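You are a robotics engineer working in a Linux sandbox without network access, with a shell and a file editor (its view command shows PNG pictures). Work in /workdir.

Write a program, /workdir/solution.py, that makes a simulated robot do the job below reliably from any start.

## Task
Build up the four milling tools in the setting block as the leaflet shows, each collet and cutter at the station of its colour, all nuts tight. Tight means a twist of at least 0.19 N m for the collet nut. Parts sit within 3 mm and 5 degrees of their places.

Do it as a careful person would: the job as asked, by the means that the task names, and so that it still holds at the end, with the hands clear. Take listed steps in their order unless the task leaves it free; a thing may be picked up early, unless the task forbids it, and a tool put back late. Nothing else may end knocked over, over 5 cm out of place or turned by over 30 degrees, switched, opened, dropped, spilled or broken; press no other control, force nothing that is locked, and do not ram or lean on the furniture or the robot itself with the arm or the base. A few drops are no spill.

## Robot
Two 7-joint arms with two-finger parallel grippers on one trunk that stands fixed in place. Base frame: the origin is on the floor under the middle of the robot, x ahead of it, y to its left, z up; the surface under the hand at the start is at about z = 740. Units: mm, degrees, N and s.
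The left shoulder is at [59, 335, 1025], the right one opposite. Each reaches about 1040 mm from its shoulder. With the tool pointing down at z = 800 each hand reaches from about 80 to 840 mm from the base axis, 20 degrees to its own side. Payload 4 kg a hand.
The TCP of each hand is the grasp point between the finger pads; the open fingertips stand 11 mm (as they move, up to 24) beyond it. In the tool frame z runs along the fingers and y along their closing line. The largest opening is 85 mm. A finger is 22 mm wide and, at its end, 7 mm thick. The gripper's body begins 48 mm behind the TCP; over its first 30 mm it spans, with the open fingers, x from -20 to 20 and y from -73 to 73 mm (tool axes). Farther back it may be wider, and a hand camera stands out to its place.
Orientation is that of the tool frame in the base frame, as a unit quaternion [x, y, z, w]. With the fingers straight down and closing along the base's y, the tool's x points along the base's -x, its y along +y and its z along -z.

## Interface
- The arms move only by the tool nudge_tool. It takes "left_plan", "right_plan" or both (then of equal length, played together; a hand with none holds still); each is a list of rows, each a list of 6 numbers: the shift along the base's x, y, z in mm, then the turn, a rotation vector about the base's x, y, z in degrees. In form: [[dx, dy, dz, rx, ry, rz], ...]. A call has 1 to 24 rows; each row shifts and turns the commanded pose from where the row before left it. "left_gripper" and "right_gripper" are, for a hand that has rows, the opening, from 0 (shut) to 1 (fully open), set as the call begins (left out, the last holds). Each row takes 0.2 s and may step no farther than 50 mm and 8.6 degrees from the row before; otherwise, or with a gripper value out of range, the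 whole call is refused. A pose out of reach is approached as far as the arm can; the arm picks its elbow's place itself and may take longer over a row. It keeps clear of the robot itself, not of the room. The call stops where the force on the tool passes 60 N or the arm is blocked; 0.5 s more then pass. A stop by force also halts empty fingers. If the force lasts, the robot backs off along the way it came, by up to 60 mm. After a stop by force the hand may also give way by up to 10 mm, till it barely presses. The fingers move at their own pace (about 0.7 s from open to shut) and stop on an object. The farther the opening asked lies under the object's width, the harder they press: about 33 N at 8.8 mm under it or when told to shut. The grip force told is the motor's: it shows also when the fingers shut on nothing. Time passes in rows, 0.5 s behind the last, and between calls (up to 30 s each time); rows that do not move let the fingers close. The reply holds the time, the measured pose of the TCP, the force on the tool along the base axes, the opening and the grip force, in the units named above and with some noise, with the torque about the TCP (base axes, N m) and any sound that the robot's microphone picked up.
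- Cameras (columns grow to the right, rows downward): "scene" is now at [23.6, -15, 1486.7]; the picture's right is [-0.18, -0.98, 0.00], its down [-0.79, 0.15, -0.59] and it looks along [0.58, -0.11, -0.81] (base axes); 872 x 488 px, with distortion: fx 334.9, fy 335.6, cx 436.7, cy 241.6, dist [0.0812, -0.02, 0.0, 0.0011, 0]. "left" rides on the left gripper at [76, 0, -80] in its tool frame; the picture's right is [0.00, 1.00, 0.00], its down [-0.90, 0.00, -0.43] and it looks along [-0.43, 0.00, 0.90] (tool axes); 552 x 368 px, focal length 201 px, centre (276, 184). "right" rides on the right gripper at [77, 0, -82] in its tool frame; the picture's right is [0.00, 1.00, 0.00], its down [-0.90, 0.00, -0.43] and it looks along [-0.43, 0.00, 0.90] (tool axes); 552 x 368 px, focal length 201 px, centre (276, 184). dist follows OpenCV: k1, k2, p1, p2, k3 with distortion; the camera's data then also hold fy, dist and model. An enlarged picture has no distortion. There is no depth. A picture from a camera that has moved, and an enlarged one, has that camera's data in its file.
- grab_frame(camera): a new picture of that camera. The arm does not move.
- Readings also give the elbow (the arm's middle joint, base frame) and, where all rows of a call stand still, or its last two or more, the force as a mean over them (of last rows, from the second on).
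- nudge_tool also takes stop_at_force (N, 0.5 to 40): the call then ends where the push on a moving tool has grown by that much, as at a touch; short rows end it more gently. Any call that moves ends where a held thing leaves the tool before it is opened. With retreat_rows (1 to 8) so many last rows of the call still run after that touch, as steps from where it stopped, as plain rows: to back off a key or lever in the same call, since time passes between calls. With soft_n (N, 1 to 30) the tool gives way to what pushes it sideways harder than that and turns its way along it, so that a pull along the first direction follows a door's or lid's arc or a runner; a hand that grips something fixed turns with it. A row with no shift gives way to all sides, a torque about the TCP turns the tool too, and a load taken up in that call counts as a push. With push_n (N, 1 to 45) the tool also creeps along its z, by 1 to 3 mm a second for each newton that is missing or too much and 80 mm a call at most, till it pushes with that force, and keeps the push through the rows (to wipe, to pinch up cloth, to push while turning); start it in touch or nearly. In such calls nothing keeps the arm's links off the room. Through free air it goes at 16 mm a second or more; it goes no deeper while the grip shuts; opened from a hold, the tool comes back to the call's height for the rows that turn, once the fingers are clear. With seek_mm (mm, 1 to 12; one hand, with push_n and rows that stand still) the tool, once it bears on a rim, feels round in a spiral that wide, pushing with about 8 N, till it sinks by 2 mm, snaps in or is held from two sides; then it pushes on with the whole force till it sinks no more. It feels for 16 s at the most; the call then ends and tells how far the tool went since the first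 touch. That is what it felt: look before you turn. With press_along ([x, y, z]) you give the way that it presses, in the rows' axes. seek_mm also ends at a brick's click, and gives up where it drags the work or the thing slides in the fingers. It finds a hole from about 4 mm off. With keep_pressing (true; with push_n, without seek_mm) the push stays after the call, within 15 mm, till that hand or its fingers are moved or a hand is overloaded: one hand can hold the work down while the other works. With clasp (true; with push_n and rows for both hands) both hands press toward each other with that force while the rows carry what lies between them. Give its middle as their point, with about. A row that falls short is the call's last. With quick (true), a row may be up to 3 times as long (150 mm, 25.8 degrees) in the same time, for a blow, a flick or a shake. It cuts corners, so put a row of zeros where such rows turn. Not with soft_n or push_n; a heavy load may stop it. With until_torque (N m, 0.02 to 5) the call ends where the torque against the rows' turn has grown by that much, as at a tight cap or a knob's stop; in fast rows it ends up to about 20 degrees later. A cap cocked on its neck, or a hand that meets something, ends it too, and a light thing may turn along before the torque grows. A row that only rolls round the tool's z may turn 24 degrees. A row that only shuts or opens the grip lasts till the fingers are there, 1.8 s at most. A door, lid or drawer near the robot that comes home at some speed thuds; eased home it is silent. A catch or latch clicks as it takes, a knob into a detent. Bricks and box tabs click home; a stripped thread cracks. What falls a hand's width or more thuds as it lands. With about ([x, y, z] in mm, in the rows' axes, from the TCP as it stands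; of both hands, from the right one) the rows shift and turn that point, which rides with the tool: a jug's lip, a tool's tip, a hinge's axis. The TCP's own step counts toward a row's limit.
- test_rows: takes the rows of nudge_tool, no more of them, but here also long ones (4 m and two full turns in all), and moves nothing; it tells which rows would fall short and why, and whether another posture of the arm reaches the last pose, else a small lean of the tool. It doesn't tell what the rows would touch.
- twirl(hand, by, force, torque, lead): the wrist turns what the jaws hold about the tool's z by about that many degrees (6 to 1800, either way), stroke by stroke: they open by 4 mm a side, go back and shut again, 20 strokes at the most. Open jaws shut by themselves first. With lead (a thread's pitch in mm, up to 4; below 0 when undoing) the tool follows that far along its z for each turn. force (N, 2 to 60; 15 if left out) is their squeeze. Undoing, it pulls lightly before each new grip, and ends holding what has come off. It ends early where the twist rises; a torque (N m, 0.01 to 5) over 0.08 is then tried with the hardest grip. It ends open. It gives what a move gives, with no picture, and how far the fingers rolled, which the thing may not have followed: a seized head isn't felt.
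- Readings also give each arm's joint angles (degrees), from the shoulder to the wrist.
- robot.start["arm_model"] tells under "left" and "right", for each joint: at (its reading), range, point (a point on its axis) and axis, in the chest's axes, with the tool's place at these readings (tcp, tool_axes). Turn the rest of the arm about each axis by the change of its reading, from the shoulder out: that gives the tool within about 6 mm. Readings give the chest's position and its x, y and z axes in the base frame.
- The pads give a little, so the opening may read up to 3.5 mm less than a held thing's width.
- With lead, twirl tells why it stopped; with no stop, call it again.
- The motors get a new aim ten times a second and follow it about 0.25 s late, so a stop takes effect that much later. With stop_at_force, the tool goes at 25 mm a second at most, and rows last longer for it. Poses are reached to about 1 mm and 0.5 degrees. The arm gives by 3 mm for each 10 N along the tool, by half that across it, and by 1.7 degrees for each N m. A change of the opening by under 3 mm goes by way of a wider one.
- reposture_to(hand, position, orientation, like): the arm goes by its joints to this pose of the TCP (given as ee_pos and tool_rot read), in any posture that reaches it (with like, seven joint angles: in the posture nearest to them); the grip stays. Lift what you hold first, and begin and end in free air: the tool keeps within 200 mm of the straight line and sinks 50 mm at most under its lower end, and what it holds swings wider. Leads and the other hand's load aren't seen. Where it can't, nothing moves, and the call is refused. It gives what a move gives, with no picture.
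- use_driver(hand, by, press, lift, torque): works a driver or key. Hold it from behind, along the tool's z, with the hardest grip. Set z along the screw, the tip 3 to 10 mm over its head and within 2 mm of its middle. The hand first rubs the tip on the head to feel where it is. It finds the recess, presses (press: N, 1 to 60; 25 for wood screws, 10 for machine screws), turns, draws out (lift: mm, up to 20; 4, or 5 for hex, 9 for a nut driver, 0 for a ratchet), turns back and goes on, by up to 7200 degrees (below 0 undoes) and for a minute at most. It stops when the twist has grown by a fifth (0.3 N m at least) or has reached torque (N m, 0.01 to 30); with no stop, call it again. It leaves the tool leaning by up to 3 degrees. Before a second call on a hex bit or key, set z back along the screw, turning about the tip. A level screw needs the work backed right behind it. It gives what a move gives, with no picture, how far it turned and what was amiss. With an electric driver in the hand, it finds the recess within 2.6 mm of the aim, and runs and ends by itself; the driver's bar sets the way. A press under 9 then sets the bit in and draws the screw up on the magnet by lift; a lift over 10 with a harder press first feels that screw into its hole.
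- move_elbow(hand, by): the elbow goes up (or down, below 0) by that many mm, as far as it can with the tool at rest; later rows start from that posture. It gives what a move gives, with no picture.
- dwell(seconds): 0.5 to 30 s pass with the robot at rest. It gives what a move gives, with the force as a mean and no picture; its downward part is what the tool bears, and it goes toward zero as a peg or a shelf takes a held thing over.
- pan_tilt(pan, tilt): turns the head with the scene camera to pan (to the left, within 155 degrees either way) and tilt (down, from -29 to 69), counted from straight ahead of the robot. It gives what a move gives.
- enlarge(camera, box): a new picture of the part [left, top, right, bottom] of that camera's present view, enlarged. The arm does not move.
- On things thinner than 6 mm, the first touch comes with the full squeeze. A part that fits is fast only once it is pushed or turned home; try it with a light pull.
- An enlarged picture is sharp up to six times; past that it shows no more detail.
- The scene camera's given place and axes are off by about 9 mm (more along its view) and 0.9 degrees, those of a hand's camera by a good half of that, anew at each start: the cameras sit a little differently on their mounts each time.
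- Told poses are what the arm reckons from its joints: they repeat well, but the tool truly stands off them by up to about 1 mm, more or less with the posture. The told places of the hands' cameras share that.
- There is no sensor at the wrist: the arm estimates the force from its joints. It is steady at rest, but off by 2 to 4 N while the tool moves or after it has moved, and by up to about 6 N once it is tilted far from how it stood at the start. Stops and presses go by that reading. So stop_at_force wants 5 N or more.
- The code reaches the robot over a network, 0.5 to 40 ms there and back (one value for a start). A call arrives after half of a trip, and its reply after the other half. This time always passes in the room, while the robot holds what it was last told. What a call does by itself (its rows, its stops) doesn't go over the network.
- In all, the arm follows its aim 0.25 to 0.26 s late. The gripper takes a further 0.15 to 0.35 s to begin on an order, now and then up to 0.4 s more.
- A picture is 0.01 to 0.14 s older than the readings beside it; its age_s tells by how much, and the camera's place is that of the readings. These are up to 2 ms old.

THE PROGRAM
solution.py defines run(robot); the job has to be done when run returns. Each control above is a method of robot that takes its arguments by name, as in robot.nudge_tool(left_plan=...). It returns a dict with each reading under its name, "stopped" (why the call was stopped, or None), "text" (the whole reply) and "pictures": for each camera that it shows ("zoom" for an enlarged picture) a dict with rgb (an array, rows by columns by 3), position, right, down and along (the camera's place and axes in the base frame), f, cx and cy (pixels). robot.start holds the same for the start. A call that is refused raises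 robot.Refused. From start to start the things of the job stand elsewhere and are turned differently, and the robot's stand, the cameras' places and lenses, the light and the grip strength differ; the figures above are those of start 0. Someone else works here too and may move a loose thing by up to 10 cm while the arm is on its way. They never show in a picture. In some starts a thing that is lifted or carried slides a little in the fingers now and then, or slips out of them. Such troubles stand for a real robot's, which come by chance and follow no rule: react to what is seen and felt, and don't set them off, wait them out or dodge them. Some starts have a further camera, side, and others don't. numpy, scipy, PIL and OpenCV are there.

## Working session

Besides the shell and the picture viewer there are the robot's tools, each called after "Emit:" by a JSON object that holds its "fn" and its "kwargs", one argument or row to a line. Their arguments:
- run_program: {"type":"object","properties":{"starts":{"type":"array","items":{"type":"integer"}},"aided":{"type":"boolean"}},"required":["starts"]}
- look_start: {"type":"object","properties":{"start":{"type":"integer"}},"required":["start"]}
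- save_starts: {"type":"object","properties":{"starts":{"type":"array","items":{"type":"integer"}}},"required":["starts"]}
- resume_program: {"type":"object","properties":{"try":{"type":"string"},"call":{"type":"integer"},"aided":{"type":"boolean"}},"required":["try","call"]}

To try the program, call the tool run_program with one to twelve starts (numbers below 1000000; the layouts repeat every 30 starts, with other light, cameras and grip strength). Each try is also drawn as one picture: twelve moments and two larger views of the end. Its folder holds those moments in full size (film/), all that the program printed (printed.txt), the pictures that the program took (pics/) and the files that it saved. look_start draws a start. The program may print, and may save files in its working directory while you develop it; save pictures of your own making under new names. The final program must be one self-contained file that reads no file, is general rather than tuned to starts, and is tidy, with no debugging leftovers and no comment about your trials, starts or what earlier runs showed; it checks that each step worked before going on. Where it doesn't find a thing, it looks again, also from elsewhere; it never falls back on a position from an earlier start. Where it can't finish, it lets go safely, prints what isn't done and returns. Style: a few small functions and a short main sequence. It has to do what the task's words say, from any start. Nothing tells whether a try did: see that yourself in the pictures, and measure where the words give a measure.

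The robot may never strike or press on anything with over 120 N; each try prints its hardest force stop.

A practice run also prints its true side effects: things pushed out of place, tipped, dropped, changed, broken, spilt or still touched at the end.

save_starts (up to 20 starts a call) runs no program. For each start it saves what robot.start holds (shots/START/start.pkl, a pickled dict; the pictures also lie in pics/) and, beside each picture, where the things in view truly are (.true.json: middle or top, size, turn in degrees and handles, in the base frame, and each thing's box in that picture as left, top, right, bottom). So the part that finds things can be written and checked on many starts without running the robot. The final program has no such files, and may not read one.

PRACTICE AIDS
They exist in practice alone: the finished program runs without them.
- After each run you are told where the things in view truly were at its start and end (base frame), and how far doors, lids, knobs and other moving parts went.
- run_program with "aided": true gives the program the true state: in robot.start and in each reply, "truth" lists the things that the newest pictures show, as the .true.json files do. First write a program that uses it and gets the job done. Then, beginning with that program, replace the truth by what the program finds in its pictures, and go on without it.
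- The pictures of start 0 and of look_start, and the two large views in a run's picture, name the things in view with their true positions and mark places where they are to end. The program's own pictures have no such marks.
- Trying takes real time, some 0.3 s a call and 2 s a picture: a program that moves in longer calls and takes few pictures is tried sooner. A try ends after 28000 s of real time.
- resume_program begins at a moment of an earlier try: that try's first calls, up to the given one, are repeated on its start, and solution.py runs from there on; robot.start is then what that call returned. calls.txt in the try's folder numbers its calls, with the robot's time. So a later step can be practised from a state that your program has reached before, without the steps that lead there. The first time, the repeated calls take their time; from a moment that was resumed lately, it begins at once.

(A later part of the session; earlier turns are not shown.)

```bash
cd /workdir && cat p4_job.py
```

```text
# ---------------------------------------------------------------- keeping clear of things

def hand_points(width):
    """Points on the underside of the hand and its camera, in the tool frame."""
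    body = [grid((-20, 20), span(73, 24), [-48]), grid((-45, 0, 45), span(60, 30), (-90, -150)),
            grid((55, 78, 100), span(22, 22), (-68, -115))]
    return np.vstack(finger_boxes(width) + body + [grid([0], (-width / 2 - 7, width / 2 + 7), [fingertip(width)])])


class Relief:
    """How high things stand on the bench."""

    def __init__(self, clutter, block, parts):
        spots = bench_spots(CELL, 0)
        heights, local = clutter.ravel().copy(), abs(block.local(spots))
        heights[(local[:, 0] < 64) & (local[:, 1] < 174)] = BENCH + 9
        heights[(local[:, 0] < 36) & (local[:, 1] < 154)] = block.place[2] + 10
        for part in parts:
            for z in np.linspace(0, part.shape.height, 7):
                radius, point = part.shape.radius(z), part.point(z)
                near = apart(spots, point) < radius + 1
                heights[near] = np.maximum(heights[near], point[2] + (radius if part.lies else 0))
        self.near, self.wide = (ndimage.maximum_filter(as_map(heights), size) for size in (3, 9))

    @staticmethod
    def at(heights, points):
        cells = np.clip(np.rint((points[..., :2] - AREA[:, 0]) / CELL), 0, np.subtract(heights.shape, 1))
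        return heights[tuple(np.moveaxis(cells.astype(int), -1, 0))]

    def overlaps(self, poses, points):
        """How deep these tool points reach into things at each pose: as they are, and with room to spare."""
        points = poses[:, None, :3] + points @ tool_axes(poses[:, 3], poses[:, 4]).transpose(0, 2, 1)
        return [(self.at(heights, points) - points[..., 2]).max(1) for heights in (self.near, self.wide)]

    def crowding(self, poses, points):
        near, wide = self.overlaps(poses, points)
        return np.clip(near, 0, 60) / 2 + np.clip(wide, 0, 30) / 15

    def free_spots(self):
        """Places with room all round to set a part down, which both hands reach."""
        room = CELL * ndimage.distance_transform_edt(self.near < BENCH + 1).ravel()
        spots = bench_spots(CELL, BENCH)
        return [spots[(np.minimum(room, 75) - apart(spots, wanted) / 8).argmax()] for wanted in grid([480], (-50, -350))]


def grip_yaws(thing):
    return wrap(heading(thing.axes[:, 2]), 180) + span(180, 180) if thing.lies else span(200, 10)


def grip_poses(thing, yaw, tilt, depth):
    way = tool_axes(yaw, tilt)[:, :, 2]
    return np.c_[thing.held_spot + (depth - fingertip(thing.shape.width))[:, None] * way, yaw, tilt]


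def grip_depth(room, tilt):
    """How far the fingertips may go past the held spot, with this much room under it."""
    tilt = np.radians(np.minimum(abs(tilt), 60))
    return np.minimum((room - 11 * np.sin(tilt)) / np.cos(tilt), 14)


def clearance(part, tilt):
    """How far over its grip pose the hand is clear of the part."""
    top = max(part.place[2], part.point(part.shape.height)[2]) + part.lies * part.shape.width / 2
    return top - part.held_spot[2] + 28 + abs(tilt) / 8


def ways(arm, part, goal, relief):
    """The cheapest ways for this arm to bring the part to the goal: cost, pick pose and put pose."""
    yaw, tilt, put_yaw = grid(grip_yaws(part), span(56, 8), grip_yaws(goal)).T
    slant = wrap(tilt - lean(part.axes[:, 2], yaw))
    put_tilt = wrap(slant + lean(goal.axes[:, 2], put_yaw))
    flats = tool_axes(put_yaw, put_tilt) @ tool_axes(yaw, tilt).transpose(0, 2, 1) @ part.axes[:, 0]
    miss = wrap(heading(goal.axes[:, 0]) - heading(flats), 180) * goal.keyed
    shape = part.shape
    depth = np.minimum.reduce([grip_depth(shape.hold - shape.floor + 100 * (abs(slant) > 60), slant),
                               grip_depth(part.held_spot[2] - BENCH - 2.5, tilt),
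                               grip_depth(goal.held_spot[2] - BENCH - 2.5, put_tilt)])
    picks, puts = grip_poses(part, yaw, tilt, depth), grip_poses(goal, put_yaw + miss, put_tilt, depth)
    cost = (tilt / 40) ** 2 + (put_tilt / 25) ** 2 + abs(put_yaw - yaw) / 400 + np.maximum(4 - depth, 0) / 2
    cost += arm.strain(raised(picks, 70)) + arm.strain(raised(puts, 70))
    end_on = (part.kind == "cutter") & (abs(slant - 44) < 18)       # the camera would look along it
    usable = np.flatnonzero((abs(miss) <= 5) & (abs(put_tilt) < 58) & ~end_on & (cost < 40))
    if not len(usable):
        return []
    hand = hand_points(shape.width + OPENING)
    cost = cost[usable] + relief.crowding(picks[usable], hand) + relief.crowding(puts[usable], hand)
    return [(cost[i], picks[usable[i]], puts[usable[i]]) for i in np.argsort(cost)[:60:4]]


# ---------------------------------------------------------------- the job

OPENING = 14                                                          # the fingers open this much wider than a part
SEAT = {"holder": -26.0, "collet": 31.0, "cutter": 23.0, "nut": 51.0}     # a seated part's foot, over the block's top
MOUTH = {"holder": 0.0, "collet": 55.0, "cutter": 68.0, "nut": 86.0}      # where its foot is when it begins to enter
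SURE = {"holder": 0.5, "collet": 0.5, "cutter": 0.45, "nut": 0.68}       # the score from which a find counts
TRAVEL = 5.0                                                          # a nut goes down this far on its thread
SLIDE = 22.0                                                          # room for a part that slides down in the fingers
VIEWPOINTS = {"left": [(450, 230, 0), (550, 230, 15), (700, 200, 15)],      # x, y and tilt
              "right": [(450, -150, 0), (530, -150, 15), (680, -170, 15), (545, -340, 48), (700, -500, 15),
                        (550, -520, 15), (535, -570, 48), (450, -520, 0)]}


class Job:
    def __init__(self, robot):
        self.robot = robot
        self.arms = [Arm(robot, name) for name in ("left", "right")]
        self.block = self.clutter = None
        self.loose = ([Thing("holder", "steel", HOLDER) for _ in SIZES] + [Thing("nut", "black", NUT) for _ in SIZES]
                      + [Thing("collet", colour, collet(size)) for colour, size in SIZES.items()]
                      + [Thing("cutter", colour, cutter(size)) for colour, size in SIZES.items()])
        self.stacks = {colour: [] for colour in SIZES}
        self.refuted = []       # parts as they were thought to be where a close look did not show them

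    def known(self, but=None):
        parts = self.loose + sum(self.stacks.values(), [])
        return [part for part in parts if part.place is not None and part is not but]

    def relief(self, but=None):
        return Relief(self.clutter, self.block, self.known(but))

    # -- getting about

    def route(self, arm, start, end, part=None):
        """Poses from start to end: up, across on the robot's side of the far things, and down."""
        if self.clutter is None:
            return [end]
        corners = np.array([start, start, end, end])
        if apart(start, end) > 120:
            corners[1:3, 0] = np.minimum(corners[1:3, 0], self.block.place[0] + 30)
        points = hand_points(arm.width)
        if arm.load:
            load = arm.load
            points = np.vstack([points] + [moved(ring(r, z), load.place, load.axes)[::4, :3] for r, z in load.shape.profile])
        path = np.vstack([np.linspace(a, b, 40) for a, b in zip(corners, corners[1:])]) * [1, 1, 0, 1, 1]
        height = self.relief(part).overlaps(path, points)[1].max() + (8 + SLIDE if arm.load else 15)
        corners[:, 2] = max(height, min(start[2], end[2]))
        corners[:2, 2], corners[2:, 2] = max(corners[0, 2], start[2]), max(corners[0, 2], end[2])
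        poses = [start]
        for pose in (*corners, end):
            if np.abs(pose - poses[-1]).max() > 1:
                poses.append(pose)
        return poses[1:] or [end]

    def make_room(self, arm):
        """Parks every arm but this one; and this one too, if its joints have to be unwound."""
        for other in self.arms:
            if not other.load and (other.wound_up or other is not arm and apart(other.pose, other.home) > 20):
                other.nudge(other.rows_to(self.route(other, other.pose, other.home)))
                if other.wound_up or apart(other.pose, other.home) > 20:
                    other.unwind(other.home)

    def go(self, arm, pose, opening=None, part=None):
        arm.move(*self.route(arm, arm.pose, pose, part), opening=opening)

    # -- finding

    def scan(self, arm, poses):
        """Wide and enlarged views from these poses, or as near to them as the arm gets."""
        self.make_room(arm)
        wides, tiles = [], []
        for pose in poses:
            arm.nudge(arm.rows_to(self.route(arm, arm.pose, pose)), 85)
            wide, close = arm.scan()
            wides, tiles = wides + [wide], tiles + close
        return wides, tiles

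    def survey(self, shift=0):
        """Wide and enlarged views of the whole bench."""
        left, right = (self.scan(arm, [np.array([x, y + shift, min(1000, 1020 - 1.3 * tilt), 0, tilt])
                                       for x, y, tilt in VIEWPOINTS[arm.name]]) for arm in self.arms)
        return left[0] + right[0], left[1] + right[1]

    def identify_missing(self, views, fallen=True):
        """Gives the parts without a place the best finds that no other part has."""
        missing = {(part.kind, part.colour): part for part in self.loose if part.place is None}
        wanted = [[standing(part)] + (lying(part) if fallen else []) for part in missing.values()]
        for score, find in search(views, wanted, self.block):
            score -= 0.25 * sum(other.like(find) and other.rests_like(find) for other in self.refuted)
            part = next((part for part in self.loose if part.like(find) and part.place is None), None)
            if part and score > SURE[find.kind] and all(apart(find.middle, other.middle) > 26 for other in self.known()):
                part.place, part.axes, part.sunk = find.place, find.axes, find.sunk

    def prepare(self):
        for arm in self.arms:
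            arm.unwind(np.array([530, 330 * arm.side, 1030, 0, 15]))
            arm.calibrate()
        for shift in (0, 70, -70):
            wides, tiles = self.survey(shift)
            self.block = find_block(tiles)
            if self.block:
                break
        else:
            raise Trouble("the setting block was not found")
        self.identify_missing(tiles, fallen=False)
        self.identify_missing(tiles)
        self.clutter = clutter_map(wides)
        for part in self.known():
            away = as_map(apart(bench_spots(CELL, 0), part.middle))
            if part.kind != "cutter":
                self.clutter[away < part.shape.width / 2 + 7] = BENCH
            if part.colour in SIZES:
                self.clutter[away < 45] = np.minimum(self.clutter[away < 45], BENCH + 25)

    def find_again(self, part, near):
        """Looks for a lost part: around where it was, then over the whole bench."""
        part.place = None
        if near is not None:
            arm = min(self.arms, key=lambda arm: apart(arm.shoulder, near) + 60 * arm.side)
            self.identify_missing(self.scan(arm, arm.viewpoints(near))[1])
        for shift in (70, -70):
            if part.place is None:
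                self.identify_missing(self.survey(shift)[1])
        if part.place is None:
            raise Trouble(f"the {part.kind} was not found")

    # -- taking and putting

    def seat(self, part, colour):
        stack = self.stacks[colour]
        place = stack[0].place if stack else self.block.place + self.block.axes @ BLOCK.stations[colour]
        place = np.r_[place[:2], self.block.place[2] + SEAT[part.kind]]
        return replace(part, place=place, axes=self.block.axes @ turn_z(90), sunk=-np.inf, keyed=part.kind == "holder")

    def plan(self, part, seat):
        """An arm, its pick and put poses, and the goal: the seat, or a place on the way to it."""
        relief = self.relief(part)
        goals = [(6 * (part.lies and part.kind != "cutter"), seat)]
        for spot in relief.free_spots():
            if part.kind != "cutter":
                goals.append((6 - 3 * part.lies, replace(part, place=spot, axes=np.eye(3))))
            if part.axes[2, 2] < 0.7:
                laid = lying(part)[12]
                goals.append((16, replace(laid, place=laid.place + spot * [1, 1, 0] + [part.shape.height / 2, 0, 0])))
        options = [(extra + cost, arm, pick, put, goal) for extra, goal in goals for arm in self.arms
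                   for cost, pick, put in ways(arm, part, goal, relief)]
        for _, arm, pick, put, goal in sorted(options, key=lambda option: option[0])[:40]:
            self.make_room(arm)
            if arm.reaches([raised(pick, 60), pick, raised(pick, 60), raised(put, 60), put]):
                return arm, pick, put, goal
        raise Trouble(f"the {part.kind} is out of reach")

    def sight(self, arm, part):
        """Measures the part from over it. Tells how far its held spot and its heading were off, or None."""
        view, frame = arm.look_at([part], 14), turn_z(arm.pose[3])
        errors = [3, 3, 0.3 + 2 * part.lies, 0, 5 * part.lies, 5]
        others = [self.block] + [other for other in self.known(part) if apart(other.place, part.place) < 90]
        [seen], quality = measure([part], [view], (9, 9, 4.5 * (part.kind == "collet")), errors, others,
                                  24 * (part.kind == "holder"), frame)
        if quality < 0.25 or seen.painted(view, others) < 0.3:
            return None
        turned = wrap(heading(seen.axes[:, 2]) - heading(part.axes[:, 2])) * part.lies
        off = np.r_[seen.held_spot - part.held_spot, turned, 0]
        part.place, part.axes = seen.place, seen.axes
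        return off

    def approach(self, arm, part, pick):
        """Brings the open fingers down around the part."""
        above = clearance(part, pick[4])
        self.go(arm, raised(pick, above), part.shape.width + OPENING)
        for _ in range(3):
            off = self.sight(arm, part)
            if off is None:
                self.refuted.append(replace(part))
                raise Lost(f"the {part.kind} is not where it was")
            pick = pick + off
            self.go(arm, raised(pick, above))
            if np.abs(off).max() < 5:
                break
        if arm.lower(arm.place[2] - pick[2]) and arm.place[2] > pick[2] + 3:
            for side in (1, -1):
                tip = arm.place + arm.axes @ [0, side * (arm.width / 2 + 4), fingertip(arm.width)]
                near = as_map(apart(bench_spots(CELL, 0), tip) < 5)
                self.clutter[near] = np.maximum(self.clutter[near], tip[2])
            arm.move(raised(pick, above))
            raise Trouble(f"the fingers met something beside the {part.kind}")
        arm.settle(pick[:3], 0.9)
        return pick

    def take(self, arm, part, pick):
        pick = self.approach(arm, part, pick)
        arm.grip(0)
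        if not -3.8 < arm.width - part.shape.width < 1.5:
            arm.grip(part.shape.width + OPENING)
            arm.move(raised(pick, clearance(part, pick[4])))
            raise Lost(f"the fingers missed the {part.kind}")
        arm.take_on(part, centred=True)

    def check_load(self, arm):
        """Measures how the part sits in the fingers."""
        view, held, best = arm.look_at([arm.held], 22), arm.held, 0.2
        for swing in (0, -8, 8, -16, 16, -24, 24, -32, 32):
            guess = held.carried(0, turn(swing * arm.axes[:, 1]), arm.place + 14 * arm.axes[:, 2])
            [seen], quality = measure([guess], [view], (3 * (held.kind != "cutter"), 0, SLIDE + 3),
                                      [1, 0.3, 1, 0.3, 3 if swing else 1.5, 4], (), 8 * (held.kind == "holder"), turn_z(arm.pose[3]))
            if quality - 0.05 * bool(swing) > best:
                best = quality - 0.05 * bool(swing)
                arm.take_on(seen)
            if best > 0.4 and not swing:
                return

    def set_down(self, arm, part, goal, yaw):
        self.go(arm, raised(arm.pose_for(goal, yaw), 8 + SLIDE + 25 * (goal.sunk > 0)), part=part)
        self.check_load(arm)
        pose = arm.pose_for(goal, yaw)
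        arm.move(raised(pose, arm.held.place[2] - goal.place[2]))
        arm.lower(arm.place[2] - pose[2] + 10, step=3)
        part.place, part.axes = arm.held.place * [1, 1, 0] + goal.place * UP, goal.axes if goal.lies else upright(arm.held.axes)
        self.release(arm, part)

    def release(self, arm, part):
        arm.let_go()
        arm.move(raised(arm.pose, clearance(part, arm.pose[4])))

    def check_station(self, arm, part, colour):
        """Measures the station past the held part: the block, or what stands in it."""
        stack = self.stacks[colour]
        view = arm.look_at(stack[-2:], 8) if stack else arm.look_at([self.seat(part, colour)], 45)
        seen, quality = measure(stack or [self.block], [view], (4.5, 4.5, 0), [2, 2, 0.3, 0, 0, 0.5 * (not stack)], [arm.held])
        if quality < 0.2:
            raise Trouble(f"the {colour} station does not look as it should")
        for thing, fitted in zip(stack or [self.block], seen):
            thing.place, thing.axes = np.r_[fitted.place[:2], thing.place[2]], fitted.axes

    def insert(self, arm, part, colour, yaw):
        """Brings the held part over the station, measures both, and lowers it into its seat."""
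        seat = self.seat(part, colour)
        mouth = MOUTH[part.kind] - SEAT[part.kind]
        over = mouth + 10 + SLIDE
        self.go(arm, raised(arm.pose_for(seat, yaw), over), part=part)
        for attempt in range(3):
            self.check_load(arm)
            self.check_station(arm, part, colour)
            aim = self.seat(part, colour)
            pose = arm.pose_for(aim, yaw)
            height = max(arm.held.place[2] - aim.place[2] - 4, mouth + 3)
            arm.move(raised(pose, height))
            if not arm.lower(height - mouth - 3):
                arm.settle(aim.place + (mouth + 3) * UP, 0.5, arm.load.place)
            gap = self.sink(arm, aim, mouth)
            if gap < min(mouth - 10, 12):
                part.place, part.axes, part.sunk = aim.place, aim.axes, -np.inf
                self.release(arm, part)
                return gap
            arm.move(raised(arm.pose, over - (arm.held.place - aim.place)[2]))
        raise Trouble(f"the {part.kind} does not go into the {colour} station")

    def sink(self, arm, seat, mouth):
        """Lowers the held part, feeling for the way in where it catches. Tells how far over its seat it ends."""
        def gap():
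            return (arm.held.place - seat.place)[2]

        arm.lower(gap() + 1, step=3)
        if gap() > mouth - 6 and seat.kind != "nut":
            arm.nudge(STILL * 2, push_n=10, seek_mm=4, press_along=[0, 0, -1])
            arm.lower(gap() + 1, step=3)
        start = gap()
        for swing in [4, -4, -4, 4, 4, 4, 4, -4, -4, -4, -4, -4, -4] if seat.keyed and 3 < start < 14 else ():
            arm.nudge([[0, 0, 0, 0, 0, swing / 5]] * 5, push_n=8, press_along=[0, 0, -1],
                      about=(arm.held.place - arm.place).tolist())
            if gap() < start - 4:
                break
        return gap()

    def seated(self, arm, part, colour, gap):
        """Looks whether the released part sits in its seat. A cutter's height is felt better than it is seen."""
        view, others = arm.look_at([part], 14), [self.block, *self.stacks[colour]]
        [seen], quality = measure([part], [view], (0.5, 0.5, 12), [0.4, 0.4, 4, 0.5, 0.5, 2], others, 20 * (part.kind == "holder"))
        if quality < 0.25:
            raise Lost(f"the {part.kind} is not in its station")
        gap = min(seen.place[2] - part.place[2], gap if part.kind == "cutter" else np.inf)
        part.place, part.axes = seen.place, upright(seen.axes)
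        return gap < 2.5

    def transfer(self, part, colour):
        """One move of the part toward its seat. Tells whether it is seated now."""
        seat = self.seat(part, colour)
        arm, pick, put, goal = self.plan(part, seat)
        self.take(arm, part, pick)
        try:
            if goal is not seat:
                return self.set_down(arm, part, goal, put[3])
            gap = self.insert(arm, part, colour, put[3])
        except Trouble as trouble:
            if arm.load:
                self.set_down(arm, part, replace(part), pick[3])
                raise
            if apart(arm.place, put) > 20:
                part.place = (part.middle + arm.place) / 2
                raise Lost(str(trouble))
            part.place, part.axes, part.sunk, gap = seat.place, seat.axes, -np.inf, np.inf
            arm.move(raised(arm.pose, 10), opening=part.shape.width + OPENING)
        return self.seated(arm, part, colour, gap)

    def fit_part(self, kind, colour):
        """Gets a part of this kind into the station."""
        parts = [part for part in self.loose if part.kind == kind and part.colour in (colour, "steel", "black")]
        part = max(parts, key=lambda part: -np.inf if part.place is None else part.place[1])
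        lost = part.place is None
        for _ in range(8):
            if lost:
                self.find_again(part, part.place)
            try:
                lost = False
                if self.transfer(part, colour):
                    self.loose.remove(part)
                    part.place = self.seat(part, colour).place
                    return self.stacks[colour].append(part)
            except Trouble as trouble:
                print(f"{colour} station: {trouble}; trying again")
                lost = isinstance(trouble, Lost)
        raise Trouble(f"the {kind} could not be fitted")

    def tighten(self, colour):
        """Screws the station's nut down until its twist has risen, and looks whether it has gone down."""
        nut, relief = self.stacks[colour][-1], self.relief(self.stacks[colour][-1])
        tight = nut.place[2] - TRAVEL
        for _ in range(3):
            poses = grip_poses(nut, span(90, 30), np.zeros(7), np.full(7, NUT.hold - NUT.floor))
            arm, pose = min(((arm, pose) for arm in self.arms for pose in poses),
                            key=lambda way: way[0].strain(raised(way[1], 50)[None])[0] + apart(way[0].place, nut.place) / 1000)
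            self.make_room(arm)
            pose = self.approach(arm, nut, pose)
            reason = arm.screw()
            arm.move(raised(arm.pose, clearance(nut, 0) + 25))
            [seen], quality = measure([nut], [arm.look_at([nut], 14)], (1.5, 1.5, 7.5), [1, 1, 4, 0, 0, 0], self.stacks[colour][:-1])
            nut.place = seen.place
            if "torque" in reason and quality > 0.25 and nut.place[2] < tight + 2:
                return
        raise Trouble("the nut did not screw down")


def run(robot):
    job, undone = Job(robot), {}
    try:
        job.prepare()
    except Trouble as trouble:
        return print(f"Nothing is built: {trouble}.")
    for kind in ("holder", "collet", "cutter", "nut"):
        for colour in SIZES:
            try:
                if colour not in undone:
                    job.fit_part(kind, colour)
                    if kind == "nut":
                        job.tighten(colour)
            except Trouble as trouble:
                undone[colour] = trouble
    job.make_room(None)
    for colour, trouble in undone.items():
        print(f"The {colour} tool is not finished: {trouble}.")
```

```bash
cd /workdir && cat dbg.py && cat build.sh && cat rv2.py && cat dev.py && cat t4.py && ls runs
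```

```text
# ======== DEV ONLY
import pickle as _pk, time as _tm, sys as _sys, traceback as _tb
np.set_printoptions(precision=1, suppress=True, linewidth=200)
_L = open('log.txt', 'w'); _REC = []; _TRUTH = {}; _ALL = {}; _NOW = [0]; _N = [0]; _T0 = _tm.time()
def _log(*a): print(f'[{_N[0]} {_NOW[0]:.0f}]', *a, file=_L, flush=True)
_NAMES = {'twist drill':('cutter','red'),'end mill':('cutter','blue'),'ball mill':('cutter','green'),'reamer':('cutter','yellow'),'tool holder':('holder','steel'),'collet nut':('nut','black'),**{c+' collet':('collet',c) for c in SIZES}}
class _Proxy:
    def __init__(s, r): s._r = r; s.start = r.start; s.Refused = r.Refused
    def __getattr__(s, name):
        f = getattr(s._r, name)
        def call(**kw):
            _N[0] += 1
            try: o = f(**kw)
            except Exception as e: _log('  !!', name, repr(e)[:300]); raise
            _NOW[0] = o.get('t', _NOW[0])
            if o.get('truth'): _TRUTH['t'] = o['truth']; _ALL.update({(t['name'], tuple(t['centre'])): t for t in o['truth']})
            h = kw.get('hand') or ('left' if 'left_plan' in kw else 'right')
            if name in ('nudge_tool', 'twirl', 'reposture_to'):
                rows = np.array(kw.get(h+'_plan', [[0]*6]))
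                ex = {k: (np.round(v, 2).tolist()) for k, v in kw.items() if k not in (h+'_plan', 'hand', 'like', 'orientation')}
                txt = [l[:160] for l in o['text'].split('\n') if l and not l.startswith(('left_', 'right_', 't:', 'chest', 'head')) and 'joints allow' not in l and 'force on the tool changed' not in l]
                _log('  .', name[:5], h[0], len(rows), rows.sum(0)[:3], ex or '', '->', np.array(o[h+'_ee_pos']), 'F', np.array(o[h+'_ft_force']), 'w', o[h+'_grip_width'], 'J', np.int32(o[h+'_joint angles']), 'STOP' if o['stopped'] else '', txt or '')
            if name == 'test_rows' and any('fall short' in k for k in o): _log('  . test', h[0], o['text'][22:120].replace('\n', ' '))
            return o
        return call
_vi = View.__init__
def _vinit(s, picture, mount, bench_colour, fingers=()):
    _vi(s, picture, mount, bench_colour, fingers); s.args = (dict(picture), np.array(mount), np.array(bench_colour), fingers)
View.__init__ = _vinit
def _cmp(th):
    T = [t for t in _TRUTH.get('t', []) if _NAMES.get(t['name']) == (th.kind, th.colour)]
    if not T: return ''
    t = min(T, key=lambda t: np.linalg.norm(np.array(t['centre']) - th.middle))
    return f"err {th.middle - t['centre']} tilt {np.degrees(np.arccos(np.clip(th.axes[2,2],-1,1))):.1f}/{t.get('tilt')}" + (f" yaw {wrap(heading(th.axes[:,0]) - t['yaw'], 180):.1f}" if th.kind == 'holder' else '')
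def _plain(t): return dict(kind=t.kind, colour=t.colour, place=t.place, axes=t.axes, sunk=t.sunk)
_measure = measure
def measure(things, views, reach, errors, others=(), twist=0, frame=np.eye(3)):
    out, q = _measure(things, views, reach, errors, others, twist, frame)
    who = _sys._getframe(1).f_code.co_name
    if who not in ('sightings', 'find_block'):
        _log(' M', len(_REC), who, things[-1].kind, f'q {q:.2f} p {out[-1].painted(views[0], others) if things[0].kind != "block" else 0:.2f} moved', out[0].place - things[0].place, 'at', out[-1].place, _cmp(out[-1]))
        _REC.append(0); _dump(f'm{len(_REC)-1}', dict(who=who, things=[_plain(t) for t in things], out=[_plain(t) for t in out], q=q, views=[v.args for v in views], reach=reach, errors=errors, others=[_plain(t) for t in others], twist=twist, frame=frame, truth=_TRUTH.get('t')))
    return out, q
_search = search
def search(views, wanted, block):
    o = _search(views, wanted, block)
    for rests in wanted:
        n = 4 if rests[0].kind in ('holder', 'nut') else 1
        _log(' S', rests[0].kind, rests[0].colour, len(rests), ' '.join([f'{s:.2f}@{p.middle[0]:.0f},{p.middle[1]:.0f}' + (f'L{heading(p.axes[:,2]):.0f}' if p.lies else 'U' * int(p.axes[2,2] < 0)) for s, p in o if p.like(rests[0])][:n+2]))
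    return o
def _wrap(cls, name, show):
    f = getattr(cls, name)
    def g(s, *a, **k):
        try: o = f(s, *a, **k)
        except Trouble as e: _log('X', name, e); raise
        show(s, a, o); return o
    setattr(cls, name, g)
def _dump(n, x): _pk.dump(x, open(n + '.pkl', 'wb'))
_wrap(Job, 'identify_missing', lambda s, a, o: (_dump(f's{_N[0]}', [v.args for v in a[0]]), _dump(f't{_N[0]}', list(_TRUTH.get('t', [])))))
_wrap(Job, 'prepare', lambda s, a, o: _log('BLOCK', s.block.place, heading(s.block.axes[:, 0])))
_wrap(Job, 'plan', lambda s, a, o: _log('PLAN', a[0].kind, a[0].colour, o[0].name, o[1], o[2], 'seat' if o[3] is a[1] else 'STAGE'))
_wrap(Job, 'sink', lambda s, a, o: _log(' gap', round(o, 1)))
_wrap(Job, 'transfer', lambda s, a, o: _log('DONE' if o else 'notyet', a[0].kind, a[1]))
_wrap(Job, 'tighten', lambda s, a, o: _log('TIGHT', a[0]))
_me = mount_error
def mount_error(*a):
    o = _me(*a); _log('MOUNT', np.round(o[0], 2).tolist(), round(o[1], 2)); return o
_run = run
def run(robot):
    try: _run(_Proxy(robot))
    except BaseException: _log(_tb.format_exc()); print('CRASH')
    _log('END real', round(_tm.time() - _T0), 'cpu', round(_tm.process_time()), 'MB', __import__('resource').getrusage(0).ru_maxrss // 1024)
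cat p1_vision.py p2_find.py p3_arm.py p4_job.py > solution.py
for x in "$@"; do cat $x.py >> solution.py; done
python3 -c "import ast,sys; ast.parse(open('solution.py').read())" && wc -l solution.py
# rv2.py RUN_START:i[r] ...   (several runs on one sheet)
exec(open('rv.py').read().split("if __name__")[0])
def rec(run,i): return pickle.load(open('runs/'+run.replace('_','_start')+f'/m{i}.pkl','rb'))
if __name__=='__main__':
    imgs=[]
    for a in sys.argv[1:]:
        run,i=a.split(':'); im=show(rec(run,int(i.rstrip('r'))),raw=i.endswith('r')); cv2.putText(im,a,(5,25),0,0.8,(255,255,0),2); imgs.append(im)
    sheet(imgs,'v/rv.png')
import glob,pickle,time,sys,os
for f in sorted(glob.glob('p[0-9]_*.py')): exec(open(f).read())
from mont import mont
np.set_printoptions(precision=2, suppress=True, linewidth=180)
pic=lambda r:list(r['pictures'].values())[0]
def draw(v,E,im=None,k=1,col=(0,255,0)):
    if im is None: im=cv2.resize((255*(v.rgb[...,::-1]/255.)**.7).astype(np.uint8),None,fx=k,fy=k,interpolation=cv2.INTER_CUBIC)
    for u in (v.pixel(E[:,:3])+.5)*k-.5:
        if abs(u).max()<5000: cv2.circle(im,tuple(np.rint(u).astype(int).tolist()),1 if k>1 else 0,col,-1)
    return im
NAMES={'twist drill':('cutter','red'),'end mill':('cutter','blue'),'ball mill':('cutter','green'),'reamer':('cutter','yellow'),'tool holder':('holder','steel'),'collet nut':('nut','black'),**{c+' collet':('collet',c) for c in SIZES}}
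def fing(r):
    a,h=r['arm'],r['hand']; R=Rotation.from_quat(a[h+'_tool_rot']).as_matrix()
    return [c@R.T+a[h+'_ee_pos'] for c in finger_boxes(a[h+'_grip_width'])]
def load006(s):
    S=pickle.load(open(f'runs/006_start{s}/shots.pkl','rb')); wide=[];tiles=[]
    for hand in('left','right'):
        L=[r for r in S if r['hand']==hand and r['tag']=='f85'][1::-1]; a=L[0]['arm']
        m,q=mount_error([View(pic(r),np.zeros(6),[1,1,1]) for r in L],np.array(a[hand+'_ee_pos']),Rotation.from_quat(a[hand+'_tool_rot']).as_matrix())
        for r in S:
            if r['hand']==hand and r['tag']=='all': b=np.median(pic(r)['rgb'][:230].reshape(-1,3),0); wide.append(View(pic(r),m,b,fing(r)))
            if r['hand']==hand and r['tag']=='tile': tiles.append(View(pic(r),m,b,fing(r)))
    T={(t['name'],tuple(t['centre'])):t for r in S for t in r.get('truth',[])}
    return wide,tiles,list(T.values())
# re-measure recorded views from perturbed true priors
exec(open('rv.py').read().split("if __name__")[0])
run=sys.argv[1]; kinds=sys.argv[2].split(','); whos=sys.argv[3].split(',')
R=load(run)['rec']; rng=np.random.default_rng(0)
for i,r in enumerate(R):
    t0=th(r['things'][0])
    if t0.kind not in kinds or r['who'] not in whos: continue
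    T=truth_of(r,t0)
    if T is None: continue
    v=[View(*a) for a in r['views']]; others=[th(d) for d in r['others']]; fr=r['frame']; res=[]; tt=time.time()
    for k in range(5):
        t=th(r['things'][0]); t.axes=turn_z(T['yaw']+rng.normal()*3*(k>0)); t.place=np.array(T['centre'])*[1,1,0]+UP*T['foot_top_z'][0]
        slip=np.array([[0,0,0],[0,0,0],[0,0,-5],[3,0,-3],[-3,0,0]][k])
        if r['who']=='check_load':
            o=th(r['out'][0]); t.place+=fr[:,1]*((o.place-t.place)@fr[:,1])
            t.place=t.place+fr@(slip+rng.normal(size=3)*[.6,0,.6]); a=((6*(t.kind!="cutter"),0,9),[1,.3,1,.3,1.5,4],(),8*(t.kind=='holder'),fr)
        elif r['who']=='sight': t.place=t.place+rng.normal(size=3)*[3,3,0]; a=(r['reach'],[3,3,.3,0,0,5],others,r['twist'],fr)
        elif r['who']=='seated': t.place=t.place+rng.normal(size=3)*[.4,.4,0]+UP*[0,0,-4,-7,2][k]; a=((0.5,0.5,12),[.4,.4,4,.5,.5,2],others,20*(t.kind=='holder'))
        [o],q=measure([t],v,*a)
        e=o.middle-(np.array(T['centre'])*[1,1,0]+UP*np.mean(T['foot_top_z']))
        res.append(f"{np.hypot(*e[:2]):.1f} {e[2]:+.1f} "+(f"{wrap(heading(o.axes[:,0])-T['yaw'],180):+.1f} " if t.kind=='holder' else '')+f"q{q:.2f}")
    print(i,r['who'][:5],t0.colour,' | '.join(res),f'{(time.time()-tt)/5:.1f}s')
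002_start0
003_start0
004_start0
005_start0
006_start1
006_start12
006_start18
006_start2
006_start3
006_start7
007_start0
008_start0
009_start0
010_start1
010_start2
010_start3
010_start4
010_start5
010_start6
010_start7
010_start8
011_start1
011_start10
011_start13
011_start17
011_start2
011_start3
011_start5
011_start6
011_start8
011_start9
012_start1
012_start13
012_start2
012_start3
012_start5
012_start6
012_start8
012_start9
013_start5
014_start1
014_start10
014_start11
014_start2
014_start3
014_start4
014_start7
014_start8
014_start9
```

```bash
cd /workdir && cat rv.py && cat ev.sh lg.sh raw.sh && for s in 1 2 3 4 7 8 9 10 11; do echo "== $s"; grep -h "check_load" runs/014_start$s/log.txt | awk '{printf "%s:%s:%s ", $4,$6,$8} END {print ""}' | cut -c1-900; done; df -h . | tail -1
```

```text
# review of recorded measures
import pickle, sys, glob
exec(open('dev.py').read())
def shape_of(d):
    k=d['kind']
    return BLOCK if k=='block' else HOLDER if k=='holder' else NUT if k=='nut' else (collet if k=='collet' else cutter)(SIZES[d['colour']])
def th(d): return Thing(d['kind'],d['colour'],shape_of(d),np.array(d['place']),np.array(d['axes']),d['sunk'])
def load(run):
    d=glob.glob(f'runs/{run}*')[0] if '_' not in run else 'runs/'+run.replace('_','_start')
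    if os.path.exists(d+'/rec.pkl'): return pickle.load(open(d+'/rec.pkl','rb'))
    return dict(rec=[pickle.load(open(f'{d}/m{i}.pkl','rb')) for i in range(len(glob.glob(d+'/m*.pkl')))])
def truth_of(r,t):
    T=[x for x in (r['truth'] or []) if NAMES.get(x['name'])==(t.kind,t.colour)]
    if not T: return None
    return min(T,key=lambda x:np.linalg.norm(np.array(x['centre'])-t.middle))
def show(r,things=None,raw=False):
    v=View(*r['views'][0]); img=np.ascontiguousarray(np.clip(255*(v.rgb/255.)**0.7,0,255).astype(np.uint8))
    if raw: return img
    things=things or [th(d) for d in r['out']]; others=[th(d) for d in r['others']]
    for t in things:
        for p in v.pixel(t.edges(v,[*others,*things])[:,:3]): cv2.circle(img,(int(round(p[0])),int(round(p[1]))),1,(255,0,255),-1)
    return img
def sheet(imgs,name,cols=3,w=520):
    imgs=[cv2.resize(i,(w,int(w*i.shape[0]/i.shape[1])),interpolation=cv2.INTER_AREA) for i in imgs]
    h=max(i.shape[0] for i in imgs); imgs=[np.pad(i,((0,h-i.shape[0]),(0,0),(0,0))) for i in imgs]
    while len(imgs)%cols: imgs.append(0*imgs[0])
    cv2.imwrite(name,np.vstack([np.hstack(imgs[i:i+cols]) for i in range(0,len(imgs),cols)])[...,::-1])
if __name__=='__main__':
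    R=load(sys.argv[1])['rec']; imgs=[]
    for a in sys.argv[2:]:
        i=int(a.rstrip('r')); im=show(R[i],raw=a.endswith('r')); cv2.putText(im,a,(5,25),0,0.9,(255,255,0),2); imgs.append(im)
    sheet(imgs,'v/rv.png')
# ev.sh START [width] -> only the unusual lines of the newest log
bash lg.sh $1 ${2:-170} | awk '/BLOCK/{on=1} on' | grep -v ' M .*q 0\.[4-9].*moved \[ *-\?[0-2]\.[0-9]* *-\?[0-2]\.[0-9]* *-\?[0-2]\.[0-9]* *\]\|PLAN.*seat\|DONE\| gap -\?[0-4]\.\|TIGHT\|BLOCK' | sed 's/  */ /g'
# lg.sh start [pattern]  -> newest log of that start without the raw calls
D=$(ls -d runs/*_start$1 | tail -1); grep -v '\]   \. ' $D/log.txt | cut -c1-${2:-200}
# raw.sh START from to -> raw calls
D=$(ls -d runs/*_start$1 | tail -1); awk -v a=$2 -v b=$3 '{n=substr($1,2)+0} n>=a&&n<=b' $D/log.txt | sed "s/  */ /g; s/the commanded pose is now the measured one//; s/_gripper//; s/stop_at_force/sf/" | cut -c1-${4:-190}
== 1
1:holder:0.55 5:holder:0.66 9:holder:0.63 13:holder:0.55 17:collet:0.63 21:collet:0.54 25:collet:0.55 29:collet:0.58 33:cutter:0.54 37:cutter:0.65 41:cutter:0.54 45:cutter:0.56 49:nut:0.62 53:nut:0.62 57:nut:0.70 62:nut:0.77 
== 2
1:holder:0.80 5:holder:0.81 9:holder:0.66 13:holder:0.66 17:collet:0.52 21:collet:0.50 25:collet:0.49 27:collet:0.71 29:collet:0.57 33:collet:0.64 37:cutter:0.57 41:cutter:0.62 45:cutter:0.41 49:cutter:0.47 53:nut:0.61 57:nut:0.69 61:nut:0.68 65:nut:0.62 
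== 3
1:holder:0.76 5:holder:0.55 9:holder:0.63 13:holder:0.63 17:collet:0.54 21:collet:0.57 25:collet:0.61 29:collet:0.63 33:cutter:0.36 34:cutter:0.37 35:cutter:0.50 36:cutter:0.18 37:cutter:0.11 38:cutter:0.28 39:cutter:-0.09 40:cutter:0.34 41:cutter:-0.08 43:cutter:0.29 44:cutter:0.36 45:cutter:0.10 46:cutter:0.49 47:cutter:0.17 48:cutter:0.15 49:cutter:0.06 50:cutter:0.32 51:cutter:0.00 56:cutter:0.61 60:cutter:0.41 66:nut:0.53 70:nut:0.69 74:nut:0.69 
== 4
1:holder:0.59 5:holder:0.55 9:holder:0.68 13:holder:0.59 17:collet:0.58 21:collet:0.58 25:collet:0.59 29:collet:0.63 33:cutter:0.63 37:cutter:0.52 41:cutter:0.64 45:cutter:0.50 49:nut:0.58 53:nut:0.61 57:nut:0.64 61:nut:0.72 
== 7
1:holder:0.56 6:holder:0.67 10:holder:0.58 14:holder:0.66 18:collet:0.63 22:collet:0.52 26:collet:0.55 30:collet:0.67 34:cutter:0.57 38:cutter:0.60 42:cutter:0.44 46:cutter:0.50 50:nut:0.57 54:nut:0.68 58:nut:0.67 62:nut:0.63 
== 8
1:holder:0.56 5:holder:0.70 9:holder:0.74 13:holder:0.57 17:collet:0.60 21:collet:0.62 25:collet:0.56 30:collet:0.64 34:cutter:0.57 38:cutter:0.66 42:cutter:0.58 47:cutter:0.63 53:nut:0.47 56:nut:0.75 58:nut:0.64 63:nut:0.65 67:nut:0.78 71:nut:0.61 
== 9
1:holder:0.57 6:holder:0.75 10:holder:0.65 14:holder:0.79 18:collet:0.62 22:collet:0.58 26:collet:0.61 30:collet:0.63 34:cutter:0.50 40:cutter:0.53 44:cutter:0.59 48:nut:0.64 52:nut:0.67 56:nut:0.69 
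== 10
1:holder:0.53 5:holder:0.51 9:holder:0.63 13:holder:0.59 17:collet:0.63 21:collet:0.60 25:collet:0.58 29:collet:0.59 33:cutter:0.35 34:cutter:0.41 35:cutter:0.22 36:cutter:0.22 37:cutter:0.05 38:cutter:0.12 39:cutter:-0.03 40:cutter:0.13 41:cutter:-0.18 43:cutter:0.50 47:cutter:0.43 51:cutter:0.51 55:cutter:0.34 56:cutter:0.46 57:cutter:0.29 58:cutter:0.74 59:cutter:0.24 60:cutter:0.06 61:cutter:0.11 62:cutter:0.34 63:cutter:-0.06 65:cutter:0.73 67:cutter:0.82 70:nut:0.74 72:nut:0.74 76:nut:0.70 80:nut:0.73 
== 11
1:holder:0.56 5:holder:0.60 9:holder:0.82 13:holder:0.64 17:collet:0.52 21:collet:0.55 25:collet:0.53 29:collet:0.60 33:cutter:0.50 37:cutter:0.66 41:cutter:0.47 45:cutter:0.61 49:nut:0.66 53:nut:0.68 57:nut:0.71 61:nut:0.66 
/dev/vda        252G  4.9G   77G   7% /
```

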